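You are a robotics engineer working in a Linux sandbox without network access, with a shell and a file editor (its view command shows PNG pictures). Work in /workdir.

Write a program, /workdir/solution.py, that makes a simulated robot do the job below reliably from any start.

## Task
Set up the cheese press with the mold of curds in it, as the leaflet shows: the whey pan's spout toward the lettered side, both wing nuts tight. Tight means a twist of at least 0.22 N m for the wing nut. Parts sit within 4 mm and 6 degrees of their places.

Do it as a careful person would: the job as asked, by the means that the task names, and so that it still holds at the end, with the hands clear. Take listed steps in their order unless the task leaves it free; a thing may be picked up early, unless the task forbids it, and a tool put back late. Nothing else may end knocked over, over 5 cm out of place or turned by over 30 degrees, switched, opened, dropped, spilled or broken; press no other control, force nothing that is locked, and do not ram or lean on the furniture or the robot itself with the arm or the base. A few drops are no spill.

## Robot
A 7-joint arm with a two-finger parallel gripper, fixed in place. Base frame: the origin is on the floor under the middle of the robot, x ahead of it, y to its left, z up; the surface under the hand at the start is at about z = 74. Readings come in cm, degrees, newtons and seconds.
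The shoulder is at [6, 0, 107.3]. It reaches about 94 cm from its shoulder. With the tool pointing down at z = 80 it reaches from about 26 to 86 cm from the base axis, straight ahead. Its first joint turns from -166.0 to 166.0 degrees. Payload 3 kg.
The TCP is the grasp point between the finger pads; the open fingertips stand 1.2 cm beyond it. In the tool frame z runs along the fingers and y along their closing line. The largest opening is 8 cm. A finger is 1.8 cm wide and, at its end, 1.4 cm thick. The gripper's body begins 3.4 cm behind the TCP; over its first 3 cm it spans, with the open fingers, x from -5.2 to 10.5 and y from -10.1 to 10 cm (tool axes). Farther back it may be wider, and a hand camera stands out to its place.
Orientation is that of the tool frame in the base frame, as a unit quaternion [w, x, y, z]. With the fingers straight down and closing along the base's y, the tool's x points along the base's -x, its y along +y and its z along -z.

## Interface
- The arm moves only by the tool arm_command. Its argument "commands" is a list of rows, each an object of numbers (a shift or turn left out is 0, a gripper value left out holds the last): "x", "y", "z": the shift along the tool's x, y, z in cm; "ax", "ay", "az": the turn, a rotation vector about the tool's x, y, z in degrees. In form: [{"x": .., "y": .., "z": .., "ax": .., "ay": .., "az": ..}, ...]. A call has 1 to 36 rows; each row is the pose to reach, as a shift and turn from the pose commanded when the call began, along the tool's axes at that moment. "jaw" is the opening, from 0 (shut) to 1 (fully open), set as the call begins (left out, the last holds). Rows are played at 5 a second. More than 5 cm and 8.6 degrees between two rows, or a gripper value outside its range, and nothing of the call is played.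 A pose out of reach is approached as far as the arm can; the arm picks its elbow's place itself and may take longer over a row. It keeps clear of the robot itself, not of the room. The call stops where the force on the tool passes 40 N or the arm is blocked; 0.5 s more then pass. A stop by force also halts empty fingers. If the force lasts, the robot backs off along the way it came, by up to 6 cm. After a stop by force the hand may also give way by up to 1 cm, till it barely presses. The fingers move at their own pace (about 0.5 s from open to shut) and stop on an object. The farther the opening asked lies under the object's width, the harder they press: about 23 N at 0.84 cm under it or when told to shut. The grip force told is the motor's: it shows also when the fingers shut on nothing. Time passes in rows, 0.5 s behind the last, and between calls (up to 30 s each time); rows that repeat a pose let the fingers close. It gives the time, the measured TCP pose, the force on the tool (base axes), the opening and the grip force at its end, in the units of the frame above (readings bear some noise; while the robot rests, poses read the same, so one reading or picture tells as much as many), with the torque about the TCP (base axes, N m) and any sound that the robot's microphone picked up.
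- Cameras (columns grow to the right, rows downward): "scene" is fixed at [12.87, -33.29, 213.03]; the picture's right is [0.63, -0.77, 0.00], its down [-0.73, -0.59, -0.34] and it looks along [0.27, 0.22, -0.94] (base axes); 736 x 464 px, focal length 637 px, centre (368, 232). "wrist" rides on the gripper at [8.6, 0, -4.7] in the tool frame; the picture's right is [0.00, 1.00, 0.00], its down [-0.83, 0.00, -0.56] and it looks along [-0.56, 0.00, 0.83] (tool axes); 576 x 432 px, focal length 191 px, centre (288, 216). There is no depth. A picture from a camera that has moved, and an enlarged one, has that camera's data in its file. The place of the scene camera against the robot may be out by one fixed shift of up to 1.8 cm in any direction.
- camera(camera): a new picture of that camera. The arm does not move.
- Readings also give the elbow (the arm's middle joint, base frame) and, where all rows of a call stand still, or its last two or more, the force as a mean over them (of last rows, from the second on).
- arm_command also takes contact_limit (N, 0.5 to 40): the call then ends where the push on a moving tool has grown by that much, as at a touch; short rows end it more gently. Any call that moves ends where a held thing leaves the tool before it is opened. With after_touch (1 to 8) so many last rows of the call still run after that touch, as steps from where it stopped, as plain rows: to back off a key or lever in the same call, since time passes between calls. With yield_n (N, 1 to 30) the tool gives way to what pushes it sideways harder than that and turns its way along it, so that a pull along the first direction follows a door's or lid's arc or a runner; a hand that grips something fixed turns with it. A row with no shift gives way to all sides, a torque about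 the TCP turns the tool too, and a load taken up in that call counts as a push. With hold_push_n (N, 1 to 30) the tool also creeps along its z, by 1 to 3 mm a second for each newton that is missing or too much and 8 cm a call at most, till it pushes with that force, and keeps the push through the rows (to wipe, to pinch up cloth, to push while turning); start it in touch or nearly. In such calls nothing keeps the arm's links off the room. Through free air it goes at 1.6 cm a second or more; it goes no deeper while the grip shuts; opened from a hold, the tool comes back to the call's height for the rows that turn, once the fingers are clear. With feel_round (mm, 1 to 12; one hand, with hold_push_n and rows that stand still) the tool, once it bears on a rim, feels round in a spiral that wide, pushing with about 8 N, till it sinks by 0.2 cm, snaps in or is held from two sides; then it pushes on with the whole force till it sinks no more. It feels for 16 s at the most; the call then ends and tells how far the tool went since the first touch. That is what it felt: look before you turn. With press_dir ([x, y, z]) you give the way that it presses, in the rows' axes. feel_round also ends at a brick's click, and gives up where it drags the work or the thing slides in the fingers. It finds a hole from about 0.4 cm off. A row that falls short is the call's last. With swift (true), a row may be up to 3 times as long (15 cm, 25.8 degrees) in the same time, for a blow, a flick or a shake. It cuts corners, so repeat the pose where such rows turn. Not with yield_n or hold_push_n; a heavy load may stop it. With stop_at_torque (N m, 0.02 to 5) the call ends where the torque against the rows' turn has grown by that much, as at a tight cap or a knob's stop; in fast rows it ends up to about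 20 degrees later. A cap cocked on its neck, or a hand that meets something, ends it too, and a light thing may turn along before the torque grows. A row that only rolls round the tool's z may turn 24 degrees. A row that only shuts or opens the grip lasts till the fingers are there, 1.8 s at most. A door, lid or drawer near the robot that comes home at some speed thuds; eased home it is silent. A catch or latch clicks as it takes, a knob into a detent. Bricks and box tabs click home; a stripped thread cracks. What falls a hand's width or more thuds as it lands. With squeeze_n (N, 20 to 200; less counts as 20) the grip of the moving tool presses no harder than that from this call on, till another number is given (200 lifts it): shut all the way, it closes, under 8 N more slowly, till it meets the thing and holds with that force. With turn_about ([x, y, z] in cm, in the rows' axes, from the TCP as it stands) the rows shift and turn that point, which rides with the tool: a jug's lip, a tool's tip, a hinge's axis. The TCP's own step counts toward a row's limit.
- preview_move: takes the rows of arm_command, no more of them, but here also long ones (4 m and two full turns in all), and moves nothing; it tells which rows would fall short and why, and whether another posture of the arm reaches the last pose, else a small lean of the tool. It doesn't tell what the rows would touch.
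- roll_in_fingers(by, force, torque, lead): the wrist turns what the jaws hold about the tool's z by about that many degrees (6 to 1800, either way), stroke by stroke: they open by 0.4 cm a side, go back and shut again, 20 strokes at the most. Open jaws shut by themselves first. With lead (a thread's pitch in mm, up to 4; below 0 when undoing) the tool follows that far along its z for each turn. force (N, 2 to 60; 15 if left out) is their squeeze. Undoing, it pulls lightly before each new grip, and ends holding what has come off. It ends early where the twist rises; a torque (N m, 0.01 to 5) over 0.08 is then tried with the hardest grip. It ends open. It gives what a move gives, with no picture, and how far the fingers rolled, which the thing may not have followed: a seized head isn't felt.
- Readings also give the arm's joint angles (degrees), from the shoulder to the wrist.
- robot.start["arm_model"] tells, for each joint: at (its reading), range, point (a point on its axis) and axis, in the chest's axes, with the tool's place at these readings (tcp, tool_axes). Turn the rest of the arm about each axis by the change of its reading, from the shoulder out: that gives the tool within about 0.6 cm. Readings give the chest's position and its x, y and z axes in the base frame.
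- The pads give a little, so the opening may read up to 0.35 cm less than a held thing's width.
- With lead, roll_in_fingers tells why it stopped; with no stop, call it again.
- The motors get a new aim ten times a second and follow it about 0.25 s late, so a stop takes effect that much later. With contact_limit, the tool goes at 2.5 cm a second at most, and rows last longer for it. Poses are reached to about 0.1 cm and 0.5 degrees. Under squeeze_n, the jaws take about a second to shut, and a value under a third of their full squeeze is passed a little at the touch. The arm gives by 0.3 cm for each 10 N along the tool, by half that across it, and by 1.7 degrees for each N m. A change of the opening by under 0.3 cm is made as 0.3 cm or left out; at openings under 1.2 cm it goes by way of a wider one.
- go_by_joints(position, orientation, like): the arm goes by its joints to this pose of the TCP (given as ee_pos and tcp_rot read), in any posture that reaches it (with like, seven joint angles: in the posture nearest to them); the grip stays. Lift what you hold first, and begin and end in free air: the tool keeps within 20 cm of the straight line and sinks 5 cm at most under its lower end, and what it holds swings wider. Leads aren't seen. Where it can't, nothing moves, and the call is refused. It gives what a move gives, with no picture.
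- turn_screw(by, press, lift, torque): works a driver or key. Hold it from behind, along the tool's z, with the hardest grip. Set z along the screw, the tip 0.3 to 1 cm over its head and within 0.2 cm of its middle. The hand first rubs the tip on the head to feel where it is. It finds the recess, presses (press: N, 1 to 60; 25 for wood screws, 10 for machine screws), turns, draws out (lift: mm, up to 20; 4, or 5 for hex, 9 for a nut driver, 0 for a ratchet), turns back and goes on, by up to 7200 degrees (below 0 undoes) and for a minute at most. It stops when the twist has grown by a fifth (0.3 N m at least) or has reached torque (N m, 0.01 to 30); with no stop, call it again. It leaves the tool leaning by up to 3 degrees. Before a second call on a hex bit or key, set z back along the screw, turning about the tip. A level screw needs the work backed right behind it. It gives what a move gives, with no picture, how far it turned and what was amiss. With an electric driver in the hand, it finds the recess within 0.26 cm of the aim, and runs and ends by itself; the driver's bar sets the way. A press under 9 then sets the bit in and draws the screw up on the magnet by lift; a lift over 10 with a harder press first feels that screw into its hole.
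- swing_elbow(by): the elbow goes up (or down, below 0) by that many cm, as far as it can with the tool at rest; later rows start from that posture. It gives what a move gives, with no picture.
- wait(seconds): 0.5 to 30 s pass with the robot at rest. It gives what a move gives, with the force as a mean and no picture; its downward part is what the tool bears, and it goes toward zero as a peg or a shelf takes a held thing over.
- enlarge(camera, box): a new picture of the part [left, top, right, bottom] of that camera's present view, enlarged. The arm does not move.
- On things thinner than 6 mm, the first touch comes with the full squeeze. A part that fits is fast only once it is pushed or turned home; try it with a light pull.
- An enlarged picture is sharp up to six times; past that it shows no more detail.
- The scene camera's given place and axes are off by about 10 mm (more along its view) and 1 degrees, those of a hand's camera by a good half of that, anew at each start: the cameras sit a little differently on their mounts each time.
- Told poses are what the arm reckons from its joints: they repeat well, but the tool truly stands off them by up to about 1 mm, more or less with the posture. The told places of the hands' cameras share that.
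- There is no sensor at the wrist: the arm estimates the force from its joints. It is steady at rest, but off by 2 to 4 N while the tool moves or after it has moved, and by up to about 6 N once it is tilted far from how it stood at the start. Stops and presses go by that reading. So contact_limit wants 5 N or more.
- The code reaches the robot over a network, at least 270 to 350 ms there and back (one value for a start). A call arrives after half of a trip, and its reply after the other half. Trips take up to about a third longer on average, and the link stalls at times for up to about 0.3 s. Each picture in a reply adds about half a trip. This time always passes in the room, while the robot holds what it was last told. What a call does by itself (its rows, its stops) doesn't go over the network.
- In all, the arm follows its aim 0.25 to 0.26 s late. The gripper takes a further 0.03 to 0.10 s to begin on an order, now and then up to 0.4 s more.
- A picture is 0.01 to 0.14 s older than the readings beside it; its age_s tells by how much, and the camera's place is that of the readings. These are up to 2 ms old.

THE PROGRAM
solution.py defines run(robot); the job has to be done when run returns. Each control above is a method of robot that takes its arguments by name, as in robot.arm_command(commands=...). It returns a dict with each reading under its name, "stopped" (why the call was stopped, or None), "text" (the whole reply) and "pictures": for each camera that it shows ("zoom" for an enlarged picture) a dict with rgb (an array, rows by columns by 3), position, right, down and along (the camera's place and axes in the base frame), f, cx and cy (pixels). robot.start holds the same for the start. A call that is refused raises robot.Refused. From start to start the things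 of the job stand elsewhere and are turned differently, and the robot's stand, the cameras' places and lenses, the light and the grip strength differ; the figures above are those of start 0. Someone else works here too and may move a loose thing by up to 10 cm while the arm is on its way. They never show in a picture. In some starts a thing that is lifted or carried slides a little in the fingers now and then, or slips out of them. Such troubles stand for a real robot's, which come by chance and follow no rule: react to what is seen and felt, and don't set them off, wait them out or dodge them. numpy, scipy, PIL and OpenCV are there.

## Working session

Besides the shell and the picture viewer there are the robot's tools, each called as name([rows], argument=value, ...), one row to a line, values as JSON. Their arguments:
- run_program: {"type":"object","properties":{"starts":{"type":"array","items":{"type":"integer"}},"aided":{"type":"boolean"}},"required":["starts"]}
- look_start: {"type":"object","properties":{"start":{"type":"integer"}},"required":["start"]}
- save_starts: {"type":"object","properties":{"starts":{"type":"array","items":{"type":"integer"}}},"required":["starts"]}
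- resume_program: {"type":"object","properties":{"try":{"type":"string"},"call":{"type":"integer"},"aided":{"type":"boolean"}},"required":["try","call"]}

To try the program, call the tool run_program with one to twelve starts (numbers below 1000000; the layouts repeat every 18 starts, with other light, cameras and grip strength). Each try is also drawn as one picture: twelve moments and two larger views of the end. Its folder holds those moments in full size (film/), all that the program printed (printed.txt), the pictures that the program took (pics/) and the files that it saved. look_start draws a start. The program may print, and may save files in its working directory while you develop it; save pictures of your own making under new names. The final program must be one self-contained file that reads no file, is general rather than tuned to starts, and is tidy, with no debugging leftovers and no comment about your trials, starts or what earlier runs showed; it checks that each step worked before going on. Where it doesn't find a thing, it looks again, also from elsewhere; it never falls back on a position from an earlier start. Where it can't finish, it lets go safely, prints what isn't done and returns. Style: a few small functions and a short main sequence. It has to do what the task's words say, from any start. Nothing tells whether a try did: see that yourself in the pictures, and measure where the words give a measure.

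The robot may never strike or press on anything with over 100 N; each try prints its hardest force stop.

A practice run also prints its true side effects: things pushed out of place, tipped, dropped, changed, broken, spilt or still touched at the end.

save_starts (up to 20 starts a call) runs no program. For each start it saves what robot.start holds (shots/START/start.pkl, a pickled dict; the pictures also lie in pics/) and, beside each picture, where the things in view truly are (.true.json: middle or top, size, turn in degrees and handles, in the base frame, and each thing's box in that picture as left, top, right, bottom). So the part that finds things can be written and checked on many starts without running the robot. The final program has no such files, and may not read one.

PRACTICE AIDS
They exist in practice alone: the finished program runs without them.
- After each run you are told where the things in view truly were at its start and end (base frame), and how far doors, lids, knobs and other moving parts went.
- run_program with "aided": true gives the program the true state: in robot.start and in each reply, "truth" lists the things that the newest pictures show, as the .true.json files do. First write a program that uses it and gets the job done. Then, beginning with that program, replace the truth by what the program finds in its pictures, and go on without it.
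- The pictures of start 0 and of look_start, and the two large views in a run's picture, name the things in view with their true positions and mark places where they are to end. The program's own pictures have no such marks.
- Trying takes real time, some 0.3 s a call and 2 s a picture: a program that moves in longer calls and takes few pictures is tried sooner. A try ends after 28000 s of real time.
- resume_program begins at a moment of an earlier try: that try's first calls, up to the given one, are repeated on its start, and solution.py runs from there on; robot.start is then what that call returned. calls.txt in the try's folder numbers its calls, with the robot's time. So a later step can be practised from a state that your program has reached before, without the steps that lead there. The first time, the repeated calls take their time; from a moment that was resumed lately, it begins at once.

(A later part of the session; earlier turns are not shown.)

```bash
cd /workdir; f=runs/056_start111/log.txt; a=$(grep -an "checkpoint put4" $f | cut -d: -f1); b=$(grep -an "checkpoint put5" $f | cut -d: -f1); sed -n "${a},${b}p" $f | cut -c1-190 | grep -av "arm [0-9]* .*jaw" | awk 'NR>12' | head -90
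```

```text
 fit p117 pressure bar q 0.99 at [11.8  73.06 77.12] tilt 0.24 moved [ 0.04  0.19  0.64  0.17  0.47 -0.1 ] err [-0.2   0.06  0.12] -0.1 true tilt 0
   #261 495s arm 10 [  8.01   0.01 -24.66  -0.    -0.     0.  ]  -> [ 12.56  72.7  104.51] F [-1.3 -2.4 -0.4] M [ 0.31 -0.11  0.07] w 4.2 24.8 [ 87  49   4  46 -17  96 -48]  
   #262 499s arm 14 [27.21 17.05  8.85  1.42  0.01 -4.28]  -> [ 22.42  40.91 104.38] F [-1.1 -1.1  0.4] M [ 0.05  0.11 -0.18] w 4.2 25.9 [ 77 -13  -3 137 -19  64 -58]  
 fit p118 pressure bar q 0.97 at [ 21.79  41.18 102.92] tilt 0.45 moved [ 0.02  0.04  0.13  0.   -0.28  0.26] err [-0.31 -0.02  0.12] 0.2 true tilt 0
 fit p118 pressure bar q 0.96 at [ 21.8   41.18 102.91] tilt 0.37 moved [ 0.03  0.04 -0.    0.11 -0.9   0.29] err [-0.3  -0.02  0.11] 0.2 true tilt 0
   #265 502s arm 5 [  0.01 -12.     0.01  -0.     0.    -0.  ]  -> [ 29.75  50.38 104.43] F [-0.4 -0.5 -1.1] M [ 0.03 -0.1  -0.07] w 4.2 24.1 -64  
 fit p120 cheese press q 0.87 at [21.89 41.3  74.  ] tilt 0.0 moved [ 0.03 -0.04  0.    0.    0.    0.31] err [-0.26  0.1   0.  ] 0.1 true tilt 0
   #267 504s arm 5 [ 0.01 11.96 -0.01 -0.01 -0.01  0.02]  -> [ 22.48  40.87 104.39] F [-2.   0.2  0.9] M [ 0.   -0.24 -0.18] w 4.2 25.1 -59  
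> put 
   #268 507s arm 9 [-1.29 -0.15  4.01  0.48  0.39 -0.78] {'contact_limit': 12} -> [ 22.56  41.03 100.2 ] F [ 0.4 -0.3  1. ] M [0.11 0.02 0.11] w 4.2 25.1 [ 74  -9   0 140 -20  58 -57]  
 fit p122 pressure bar q 0.94 at [21.91 41.27 98.74] tilt 0.24 moved [-0.   -0.01  0.    0.18  0.06  0.02] err [-0.29 -0.03  0.04] 0.2 true tilt 0
 fit p122 pressure bar q 0.94 at [21.91 41.27 98.74] tilt 0.35 moved [-0.   -0.01  0.    0.3   0.07  0.06] err [-0.29 -0.03  0.04] 0.2 true tilt 0
   #271 509s arm 3 [-0.35 -0.01  0.98 -0.23 -0.12  0.04] {'contact_limit': 12} -> [22.6  41.02 99.22] F [ 0.3 -1.6  0.9] M [ 0.18 -0.02 -0.01] w 4.2 24.9 -57  
   #272 512s arm 23 [-2.79  0.02  8.56 -0.    0.    0.  ] {'contact_limit': 7} -> [22.5  40.99 96.25] F [-1.6 -1.3 -0.1] M [ 0.25 -0.03 -0.08] w 4.17 25.1 [ 74  -5   0 142 -22  52 -55] stopp
seat pressure bar 5.77
   #273 514s arm 5 [ 1.05 -0.01 -3.26  0.    0.    0.  ]  -> [22.58 41.03 99.68] F [-0.2 -1.5  0.6] M [ 0.32  0.16 -0.23] w 4.17 24.9 -58  
   #274 515s arm 2 [ 0.15 -0.08 -0.48  0.06  0.15 -0.12] {'contact_limit': 12} -> [ 22.63  41.13 100.23] F [ 1.2 -0.4 -1. ] M [ 0.    0.1  -0.16] w 4.17 24.5 -58  
 fit p124 pressure bar q 0.41 at [21.97 41.34 98.74] tilt 0.72 moved [ 0.01  0.01 -0.02 -0.54  0.9   1.46] err [-0.33 -0.06  1.34] -2.4 true tilt 6
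 fit p124 pressure bar q 0.94 at [22.04 41.28 98.7 ] tilt 6.09 moved [-0.05  0.01 -0.04  0.24 -0.36 -0.26] err [-0.26 -0.12  1.3 ] -0.5 true tilt 6
   #277 518s arm 3 [-0.3   0.08  1.01 -0.14 -6.09  0.39] {'contact_limit': 12} -> [22.66 41.07 99.16] F [ 0.1 -0.7  0.5] M [-0.01 -0.03 -0.16] w 4.17 24.5 -62  
   #278 520s arm 23 [-1.83 -0.    8.81 -0.   -0.    0.  ] {'contact_limit': 7} -> [22.53 41.05 96.4 ] F [-1.6 -1.2  3.1] M [-0.02  0.   -0.03] w 4.17 24.8 [ 72  -7  -1 143 -16  49 -61] stopp
seat pressure bar 5.94
   #279 522s arm 5 [ 0.69  0.   -3.19  0.   -0.   -0.  ]  -> [22.58 41.08 99.61] F [-1.8 -0.3 -2.7] M [-0.09 -0.31 -0.02] w 4.17 24.9 -62  
   #280 523s arm 1 [ 0.16 -0.02 -0.47  0.   -0.49 -0.07] {'contact_limit': 12} -> [ 22.67  41.06 100.14] F [ 0.5 -0.5 -1.4] M [-0.02  0.02  0.06] w 4.17 24.2 -63  
 fit p126 pressure bar q 0.18 at [21.95 41.23 98.78] tilt 0.82 moved [ 0.07  0.05 -0.09 -0.21  1.16 -0.22] err [-0.25 -0.17  1.58] 0.3 true tilt 7
 fit p126 pressure bar q 0.88 at [22.   41.27 98.64] tilt 6.56 moved [ 0.07  0.   -0.02  0.25 -0.42 -0.01] err [-0.2  -0.13  1.44] 0.1 true tilt 7
   #283 526s arm 3 [ 0.06  0.04  1.04 -0.3  -6.55  0.02] {'contact_limit': 12} -> [22.87 40.88 99.13] F [-1.3 -1.4  2.7] M [ 0.13 -0.12 -0.15] w 4.17 24.4 -69  
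   #284 527s arm 23 [-0.76 -0.04  8.97 -0.   -0.    0.  ] {'contact_limit': 7} -> [22.87 40.89 98.59] F [-0.9 -0.8  0.7] M [ 0.14 -0.3   0.05] w 4.17 24.7 [ 72 -10  -3 144  -7  49 -69] stopp
seat pressure bar 8.15
   #285 528s arm 2 [ 0.09  0.   -1.04 -0.    0.    0.  ]  -> [22.84 40.87 99.6 ] F [ 0.  -0.6 -0.6] M [ 0.03 -0.05 -0.12] w 4.17 24.7 -69  
   #286 530s arm 2 [-0.16  0.04 -0.51 -0.04 -0.21  0.13] {'contact_limit': 12} -> [ 22.62  40.98 100.12] F [-0.2 -2.7 -0.5] M [ 0.23 -0.08 -0.14] w 4.17 24.3 -69  
 fit p128 pressure bar q 0.89 at [21.87 41.27 98.7 ] tilt 0.17 moved [ 0.02  0.01 -0.   -0.07 -0.41 -0.02] err [-0.33 -0.03  0.1 ] 0.2 true tilt 0
 fit p128 pressure bar q 0.89 at [21.87 41.26 98.7 ] tilt 0.18 moved [ 0.02  0.01 -0.   -0.09 -0.42 -0.02] err [-0.33 -0.04  0.1 ] 0.2 true tilt 0
   #289 532s arm 3 [-0.3  -0.03  0.97  0.09  0.13  0.17] {'contact_limit': 12} -> [22.53 41.07 99.13] F [ 2.1 -0.9  1.4] M [ 0.06  0.28 -0.17] w 4.17 24.9 -68  
   #290 534s arm 23 [-0.82 -0.03  8.96  0.   -0.    0.  ] {'contact_limit': 7} -> [22.54 41.08 98.55] F [-1.4  0.1  1.1] M [-0.06 -0.18  0.03] w 4.17 24.0 [ 72 -10  -3 144  -7  48 -68] stopp
seat pressure bar 8.13
   #291 535s arm 2 [ 0.1   0.   -1.06  0.   -0.   -0.  ]  -> [22.53 41.1  99.62] F [-0.3 -1.8 -0.6] M [ 0.   -0.04 -0.12] w 4.17 25.0 -69  
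   #292 536s arm 2 [ 0.18  0.   -0.49 -0.1   0.13 -0.21] {'contact_limit': 12} -> [ 22.66  40.98 100.13] F [-0.4 -1.3  0.2] M [ 0.22 -0.06 -0.26] w 4.17 24.5 -69  
 fit p130 pressure bar q 0.89 at [21.9  41.29 98.68] tilt 0.19 moved [ 0.    0.    0.   -0.1   0.06 -0.02] err [-0.3  -0.01  0.08] -0.1 true tilt 0
 fit p130 pressure bar q 0.88 at [21.9  41.29 98.68] tilt 0.22 moved [ 0.    0.    0.   -0.16  0.06 -0.03] err [-0.3  -0.01  0.08] -0.1 true tilt 0
   #295 539s arm 2 [-0.1   0.2   0.97  0.11  0.17 -0.15] {'contact_limit': 12} -> [22.46 40.82 99.11] F [ 0.  -1.4  0.3] M [-0.05 -0.03  0.02] w 4.17 24.2 -69  
   #296 544s arm 23 [-0.81 -0.02  8.96 -0.    0.    0.  ] {'contact_limit': 7} -> [22.48 40.83 91.26] F [ 1.3 -1.2 -0.9] M [ 0.1   0.25 -0.16] w 4.17 24.2 [ 71  -2  -2 147 -10  37 -65] stopp
seat pressure bar 0.82
   #297 547s arm 11 [ 0.88  0.   -8.33 -0.    0.    0.  ]  -> [22.57 40.79 99.61] F [-0.6 -0.6 -0.9] M [ 0.09 -0.07 -0.05] w 4.17 24.4 [ 70 -12  -1 143  -7  50 -70]  
   #298 548s arm 2 [ 0.08 -0.23 -0.48 -0.07 -0.87 -0.35] {'contact_limit': 12} -> [ 22.75  40.99 100.13] F [-0.3 -1.4 -1.9] M [ 0.29 -0.01 -0.18] w 4.17 24.5 -70  
 fit p132 pressure bar q 0.88 at [21.95 41.32 98.74] tilt 3.33 moved [ 0.02  0.    0.01 -0.04 -2.77  0.33] err [-0.35  0.02  0.74] 0.1 true tilt 3
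 fit p132 pressure bar q 0.87 at [21.95 41.32 98.75] tilt 3.43 moved [ 0.03  0.01  0.01 -0.01 -0.2   0.32] err [-0.35  0.02  0.75] 0.1 true tilt 3
   #301 551s arm 3 [-0.2  -0.14  0.99  0.29  3.32  0.11] {'contact_limit': 12} -> [22.74 41.2  99.12] F [-0.4 -1.1  1.2] M [ 0.04 -0.09 -0.07] w 4.17 24.9 -67  
   #302 552s arm 23 [-1.25 -0.02  8.91  0.    0.    0.  ] {'contact_limit': 7} -> [22.73 41.1  98.54] F [-0.1 -1.1  3.3] M [ 0.05  0.   -0.01] w 4.17 24.2 [ 70 -10   0 143 -10  49 -67] stopp
seat pressure bar 8.11
   #303 554s arm 2 [ 0.15 -0.   -1.08 -0.    0.    0.  ]  -> [22.74 41.13 99.61] F [0.9 0.  0.1] M [ 0.02  0.07 -0.31] w 4.17 24.4 -67  
!! 553.5 Again: the pressure bar does not go into its place. | truth [('cheese press', [22.3, 41.4, 85.5], 0), ('pressure bar', [22.3, 41.5, 99.0], 0), ('top bar', [27.8, 77.9, 74.8], 0)]
> recover 
> park
   #305 557s arm 2 [ 0.65 -0.   -4.81 -0.    0.    0.  ]  -> [ 22.74  41.06 104.53] F [-0.8 -1.4 -0.8] M [ 0.01 -0.12  0.07] w 4.17 24.4 -68  
   #306 562s arm 23 [ 34.84   1.77   4.77 -13.47   0.1   97.05]  -> [ 49.96  18.71 104.4 ] F [-0.8 -1.  -0.3] M [ 0.01 -0.03 -0.04] w 4.17 23.8 [ 40  -6 -16 128  -5  65 -18]  
   #307 564s go_ 0   -> [ 49.81  18.64 104.44] F [-1.4  0.3  0.3] M [-0.05 -0.16 -0.12] w 4.17 24.0 [ 23  -6   1 129  -3  65 -20]  
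   #308 575s arm 36 [-3.67 -0.05 26.24  0.   -0.   -0.  ] {'contact_limit': 12} -> [49.76 18.63 77.94] F [-2.6  0.   1.5] M [ 0.06 -0.33 -0.15] w 4.17 25.0 [ 23  24   0 136  -7  28 -16]  
   #309 577s arm 7 [-0.35 -0.    2.48 -0.   -0.   -0.  ] {'contact_limit': 7} -> [49.89 18.62 76.06] F [-0.5 -1.3  2.9] M [ 0.16  0.13 -0.2 ] w 4.17 24.4 -16 stopped in row 7: TOUCH; the com
   #312 583s arm 10 [  3.62  -0.05 -27.47  -0.     0.    -0.  ]  -> [ 50.02  18.68 103.8 ] F [-0.7 -1.7  1.5] M [ 0.19 -0.29 -0.13] w 6.18 0.1 [ 20  -6   3 129  -3  64 -20]  
> reach pressure bar g0 seat cost 0.1 sw 0
   #313 584s arm 4 [-0.06  0.2  -0.05 -0.15 10.5   0.2 ]  -> [ 49.91  18.93 103.81] F [-2.2 -1.4  1.7] M [ 0.15 -0.34  0.  ] w 6.18 0.0 -17  
 fit p133 pressure bar q 1.0 at [49.99 19.22 74.  ] tilt 0.0 moved [-0.01 -0.02  0.    0.   -0.    0.18] err [-0.11  0.12  0.  ] -0.2 true tilt 0
   #316 596s arm 36 [-6.84  0.01 21.08  0.28 -0.44 -0.74] {'contact_limit': 12} -> [49.8  18.83 81.66] F [-0.2 -1.7  1.7] M [ 0.16 -0.26 -0.09] w 6.18 0.1 [ 21  22   4 129 -10  47 -13]  
 fit p134 pressure bar q 0.92 at [49.99 19.19 74.  ] tilt 0.0 moved [ 0.03  0.02  0.   -0.    0.   -0.07] err [-0.11  0.09  0.  ] -0.3 true tilt 0
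   #318 599s arm 8 [-1.05 -0.03  3.36  0.21 -0.18  0.26] {'contact_limit': 12} -> [49.73 18.79 78.1 ] F [-1.1 -2.7  3.9] M [ 0.46 -0.27 -0.08] w 6.18 0.0 [ 21  27   3 128 -12  42 -11]  
   #319 601s arm 5 [-0.77  0.    2.38  0.   -0.   -0.  ] {'contact_limit': 8} -> [49.77 18.81 75.62] F [-2.3 -2.5  2.5] M [ 0.24 -0.36 -0.01] w 6.18 0.0 -12  
   #321 604s arm 3 [ 0.93  0.   -2.85  0.   -0.   -0.  ]  -> [49.78 18.78 78.63] F [ 0.1 -1.3  0.3] M [ 0.23 -0.18  0.  ] w 4.17 25.3 -12  
 fit p135 pressure bar q 0.98 at [49.91 19.35 77.06] tilt 0.29 moved [-0.05  0.16 -0.08 -0.19  0.17 -0.17] err [-0.09  0.15  0.06] -0.2 true tilt 0
 fit p135 pressure bar q 0.98 at [49.91 19.36 77.07] tilt 0.48 moved [-0.04  0.16 -0.54 -0.41 -0.52 -0.25] err [-0.09  0.16  0.07] -0.2 true tilt 0
   #323 607s arm 10 [  7.96  -0.03 -24.73   0.     0.    -0.  ]  -> [ 49.75  18.82 104.63] F [-3.7 -2.4  0.4] M [ 0.26 -0.39 -0.08] w 4.17 24.9 [ 22  -1   4 121  -6  77 -18]  
   #324 613s arm 24 [  3.07  35.04   0.91  29.88   0.06 -92.56]  -> [ 22.45  41.05 104.59] F [ 0.  -1.8  1.7] M [ 0.06  0.1  -0.15] w 4.17 25.3 [ 47 -14  26 136 -12  63 -64]  
   #325 614s go_ 0   -> [ 22.45  40.9  104.62] F [-0.7 -0.9 -0.6] M [ 0.1   0.11 -0.09] w 4.17 25.3 [ 72 -13   2 136 -18  64 -60]  
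 fit p136 pressure bar q 0.96 at [ 21.76  41.16 103.04] tilt 0.25 moved [ 0.    0.04  0.05  0.13 -0.24 -0.18] err [-0.34 -0.04  0.04] 0.3 true tilt 0
 fit p136 pressure bar q 0.95 at [ 21.76  41.16 103.03] tilt 0.19 moved [ 0.01  0.04 -0.1   0.19 -0.9  -0.16] err [-0.34 -0.04  0.03] 0.3 true tilt 0
   #328 618s arm 5 [ -0.   -12.     0.01  -0.01   0.    -0.01]  -> [ 29.66  50.52 104.58] F [-0.3 -0.8  1.2] M [ 0.06 -0.03 -0.18] w 4.17 25.0 -64  
 fit p138 cheese press q 0.87 at [21.88 41.3  74.  ] tilt 0.0 moved [-0.01 -0.    0.    0.    0.    0.13] err [-0.27  0.1   0.  ] 0.2 true tilt 0
   #330 620s arm 5 [-0.05 12.01  0.06 -0.03  0.03  0.  ]  -> [ 22.37  40.96 104.51] F [-0.4 -2.3  0.4] M [ 0.15  0.07 -0.01] w 4.17 25.3 -60  
> put 
   #331 622s arm 9 [-1.32 -0.18  4.13  0.2  -0.08  0.13] {'contact_limit': 12} -> [ 22.54  41.09 100.22] F [ 0.3 -1.8  0.6] M [ 0.06  0.03 -0.12] w 4.17 24.5 [ 69  -9   4 139 -19  58 -58]  
 fit p140 pressure bar q 0.75 at [21.78 41.31 98.4 ] tilt 0.52 moved [-0.1   0.06  0.27  0.17 -0.54 -0.54] err [-0.32 -0.09  0.5 ] 0.8 true tilt 1
 fit p140 pressure bar q 0.92 at [21.86 41.35 98.18] tilt 0.94 moved [-0.02 -0.01  0.01  0.31  0.19 -0.02] err [-0.24 -0.05  0.28] 0.3 true tilt 1
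   #334 625s arm 1 [-0.07  0.03  0.49 -0.11 -0.94  0.11] {'contact_limit': 12} -> [22.56 40.97 99.73] F [-0.1 -1.4  0.9] M [ 0.03 -0.1   0.12] w 4.17 24.8 -58  
   #335 630s arm 23 [-2.62 -0.02  8.61  0.    0.   -0.  ] {'contact_limit': 7} -> [22.61 41.   91.14] F [-0.4 -1.1  1.3] M [ 0.09 -0.05 -0.22] w 4.17 25.3 [ 68   1   4 144 -23  44 -53] stopp
seat pressure bar 0.09
   #337 633s arm 4 [ 1.45 -0.01 -4.79 -0.   -0.    0.  ]  -> [22.58 41.   96.2 ] F [-0.8 -0.7  0.7] M [-0.17 -0.16 -0.03] w 6.18 0.1 -57  
 fit p141 cheese press q 0.82 at [21.82 41.32 74.  ] tilt 0.0 moved [-0.06 -0.02  0.    0.    0.   -0.22] err [-0.33  0.12  0.  ] -0.0 true tilt 0
 fit p142 pressure bar q 0.85 at [21.91 41.28 89.  ] tilt 0.0 moved [0.04 0.   0.   0.   0.   0.17] err [-0.29 -0.02  0.  ] -0.2 true tilt 0
== checkpoint put5 call 339 clock 633.4 real 645
```

```bash
cd /workdir; f=runs/056_start111/log.txt; a=$(grep -an "wing nut is not on its rod" $f | head -1 | cut -d: -f1); sed -n "$((a-26)),$((a+1))p" $f | cut -c1-200; tail -n +$a $f | grep -a "FIND\|ASKEW\|!!\|^> reach" | cut -c1-150 | head -30
```

```text
   #586 1111s arm 4 [-0.09  0.27  1.6   0.44  0.43 -0.02] {'contact_limit': 12} -> [29.14 35.5  99.18] F [0.  0.3 1.8] M [ 0.12 -0.01  0.05] w 4.68 18.7 -157  
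   #587 1112s arm 4 [-0.01  0.05  1.3   0.    0.    0.  ] {'contact_limit': 7} -> [29.16 35.54 98.71] F [0.  0.1 1.6] M [-0.21 -0.02 -0.1 ] w 4.68 18.6 -158 stopped in row 4: TOUCH; the commanded pose
seat wing nut 0.56
   #588 1114s arm 2 [ 0.01 -0.06 -1.5   0.    0.    0.  ]  -> [ 29.18  35.48 100.26] F [-2.3 -1.1  0.6] M [ 0.04 -0.27 -0.26] w 4.68 18.3 -157  
   #589 1115s arm 2 [ 0.11 -0.17 -0.54  0.02  0.02 -0.94] {'contact_limit': 12} -> [ 29.14  35.7  100.82] F [-0.7 -1.2 -0.7] M [ 0.14 -0.12 -0.17] w 4.68 18.7 -158  
   #590 1118s arm 10 [  0.     0.     0.     0.     0.   180.42]  -> [ 29.17  35.7  100.83] F [ 0.2 -1.1  0.5] M [0.08 0.03 0.03] w 4.68 18.2 [ 49 -17   8 148   6  48  14]  
   #592 1121s arm 9 [   0.      0.      0.      0.      0.   -179.45]  -> [ 29.12  35.68 100.8 ] F [-1.4 -1.5  0.7] M [ 0.17 -0.27 -0.02] w 4.62 17.1 [  73  -18  -16  148   -3   48 -157]  
 fit p219 other q 0.63 at [28.89 35.3  97.21] tilt 0.0 moved [ 0.02 -0.04  0.08  0.    0.   -0.  ]
 fit p220 wing nut q 0.5 at [29.12 35.64 99.1 ] tilt 0.08 moved [ 0.   -0.02  0.02 -0.4  -0.02  0.21] err [-0.08 -0.16  0.5 ] -1.5 true tilt 11
 fit p220 wing nut q 0.87 at [29.   35.39 99.08] tilt 8.87 moved [-0.03 -0.03 -0.07 -5.    6.43  1.24] err [-0.2  -0.41  0.48] -2.5 true tilt 11
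   #595 1124s arm 4 [-0.54  0.21  1.43  4.38  7.69 -0.64] {'contact_limit': 12} -> [28.86 35.23 99.36] F [ 0.4 -1.3 -0.9] M [ 0.08  0.18 -0.14] w 4.62 17.8 -159  
   #596 1125s arm 4 [-0.18  0.16  1.28  0.    0.    0.  ] {'contact_limit': 7} -> [28.86 35.23 98.66] F [ 1.2 -1.9  1. ] M [ 0.1  -0.09 -0.15] w 4.62 16.8 -159 stopped in row 4: TOUCH; the commanded p
seat wing nut 0.31
   #597 1127s arm 2 [ 0.22 -0.18 -1.47 -0.   -0.   -0.  ]  -> [ 28.79  35.25 100.19] F [ 0.9 -1.4 -0.1] M [ 0.04  0.02 -0.13] w 4.62 17.4 -159  
   #598 1128s arm 2 [ 0.62 -0.28 -0.59  0.35 -0.57 -2.32] {'contact_limit': 12} -> [ 29.12  35.73 100.9 ] F [-1.2  0.1  2.3] M [-0.25 -0.05 -0.29] w 4.62 17.2 -161  
   #599 1131s arm 10 [  0.     0.     0.     0.     0.   182.63]  -> [ 29.14  35.71 100.86] F [ 0.6 -2.  -0.3] M [ 0.25 -0.09 -0.21] w 4.53 14.9 [ 42 -21  15 153  16  39   8]  
   #601 1134s arm 10 [   0.      0.      0.      0.      0.   -180.02]  -> [ 29.13  35.75 100.89] F [ 0.4 -1.1 -0.2] M [ 0.31 -0.03 -0.22] w 4.53 15.5 [  72  -21  -17  153   -3   38 -159]  
 fit p222 other q 0.64 at [29.07 35.36 97.13] tilt 0.0 moved [ 0.02  0.02 -0.    0.    0.   -0.  ]
 fit p223 wing nut q 0.3 at [29.08 35.66 99.14] tilt 0.59 moved [ 0.01  0.01  0.05  0.01  0.02 -0.03] err [-0.12 -0.14  0.54] -1.9 true tilt 10
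 fit p223 wing nut q 0.58 at [29.21 35.66 98.99] tilt 5.62 moved [-0.09  0.03  0.06 -2.54  3.44  2.67] err [ 0.01 -0.14  0.39] -5.7 true tilt 10
   #604 1137s arm 4 [-0.29  0.55  1.36  2.02 -5.15  1.01] {'contact_limit': 12} -> [29.22 35.38 99.46] F [-0.5 -0.7 -0.6] M [ 0.04 -0.04 -0.1 ] w 4.53 15.5 -164  
   #605 1139s arm 4 [-0.05  0.21  1.28  0.    0.   -0.  ] {'contact_limit': 7} -> [29.18 35.37 98.69] F [ 0.2 -0.6  2. ] M [ 0.01 -0.06 -0.2 ] w 4.56 15.6 -164 stopped in row 4: TOUCH; the commanded p
seat wing nut 0.23
   #606 1144s arm 20 [  0.     0.     0.08   0.     0.   219.65] {'stop_at_torque': 0.5} -> [29.29 35.22 98.55] F [ 2.1 -6.9  0.1] M [ 0.28  0.27 -0.23] w 4.56 16.1 [ 41 -17  14 152  19  42  44]  
   #607 1146s arm 2 [0. 0. 0. 0. 0. 0.] {'jaw': 0.85} -> [29.28 35.22 98.53] F [ 1.3 -0.7  1. ] M [ 0.23  0.15 -0.23] w 6.75 0.1 44  
 fit p224 wing nut q 0.34 at [29.09 35.56 96.61] tilt 0.0 moved [-0.01  0.01  0.08  0.    0.    0.3 ] err [-0.01  0.06  1.21] -23.4 true tilt 26
!! 1145.7 Again: a wing nut is not on its rod. | truth [('wing nut', [29.1, 35.5, 97.7], 26), ('wing nut', [14.2, 47.3, 97.1], 0)]
> recover 
!! 1145.7 Again: a wing nut is not on its rod. | truth [('wing nut', [29.1, 35.5, 97.7], 26), ('wing nut', [14.2, 47.3, 97.1], 0)]
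> reach wing nut g0 seat cost 0.3 sw 0
!! 1153.8 Again: the wing nut is not where it was. | truth [('wing nut', [29.1, 35.5, 97.7], 26), ('wing nut', [14.2, 47.3, 97.1], 0)]
 FIND wing nut  NONE TRUE [([29.1, 35.5, 97.7], 26), ([14.2, 47.3, 97.1], 0)] 0
 FIND wing nut LYING1 [50.98 38.04] -59 err 22.03 TRUE [([29.1, 35.5, 97.7], 26), ([14.2, 47.3, 97.1], 0)] 0
> reach wing nut g0 turn cost 6.9 sw 0
!! 1185.5 Again: the wing nut is not where it was. | truth [('wing nut', [29.1, 35.5, 97.7], 26), ('wing nut', [14.2, 47.3, 97.1], 0)]
 FIND wing nut  NONE TRUE [([29.1, 35.5, 97.7], 26), ([14.2, 47.3, 97.1], 0)] 0
 FIND wing nut LYING2 [50.47 36.93] 24 err 21.42 TRUE [([29.1, 35.5, 97.7], 26), ([14.2, 47.3, 97.1], 0)] 0
> reach wing nut g0 turn cost 6.2 sw 0
!! 1225.4 Again: the wing nut is not where it was. | truth [('wing nut', [29.1, 35.5, 97.7], 26), ('wing nut', [14.2, 47.3, 97.1], 0)]
 FIND wing nut  NONE TRUE [([29.1, 35.5, 97.7], 26), ([14.2, 47.3, 97.1], 0)] 0
 FIND wing nut  NONE TRUE [([29.1, 35.5, 97.7], 26), ([14.2, 47.3, 97.1], 0)] 0
 FIND wing nut  NONE TRUE [([29.1, 35.5, 97.7], 26), ([14.2, 47.3, 97.1], 0)] 0
 FIND wing nut  NONE TRUE [([29.1, 35.5, 97.7], 26), ([14.2, 47.3, 97.1], 0)] 0
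 FIND wing nut  NONE TRUE [([29.1, 35.5, 97.7], 26), ([14.2, 47.3, 97.1], 0)] 0
 FIND wing nut  NONE TRUE [([29.1, 35.5, 97.7], 26), ([14.2, 47.3, 97.1], 0)] 0
 FIND wing nut  NONE TRUE [([29.1, 35.5, 97.7], 26), ([14.2, 47.3, 97.1], 0)] 0
 ASKEW 0.17 [13.95 47.39 96.03] tilt 0.47
 ASKEW 0.22 [29.15 36.05 96.82] tilt 26.88
 ASKEW 0.01 [29.15 31.35 75.46] tilt 12.0
 ASKEW 0.15 [37.4  49.76 75.66] tilt 14.74
 ASKEW 0.21 [49.96 40.76 75.95] tilt 20.98
 ASKEW 0.17 [51.4  41.24 74.06] tilt 19.26
 ASKEW 0.18 [28.95 48.96 76.2 ] tilt 0.0
 ASKEW 0.16 [37.77 37.63 75.32] tilt 37.71
 ASKEW 0.23 [43.03 22.9  72.85] tilt 27.01
 ASKEW 0.23 [31.41 23.21 74.  ] tilt 0.0
!! 1469.5 Again: the wing nut is not to be seen. | truth [('wing nut', [29.1, 35.5, 97.7], 26), ('wing nut', [14.2, 47.3, 97.1], 0)]
 FIND wing nut  NONE TRUE [([29.1, 35.5, 97.7], 26), ([14.2, 47.3, 97.1], 0)] 0
```

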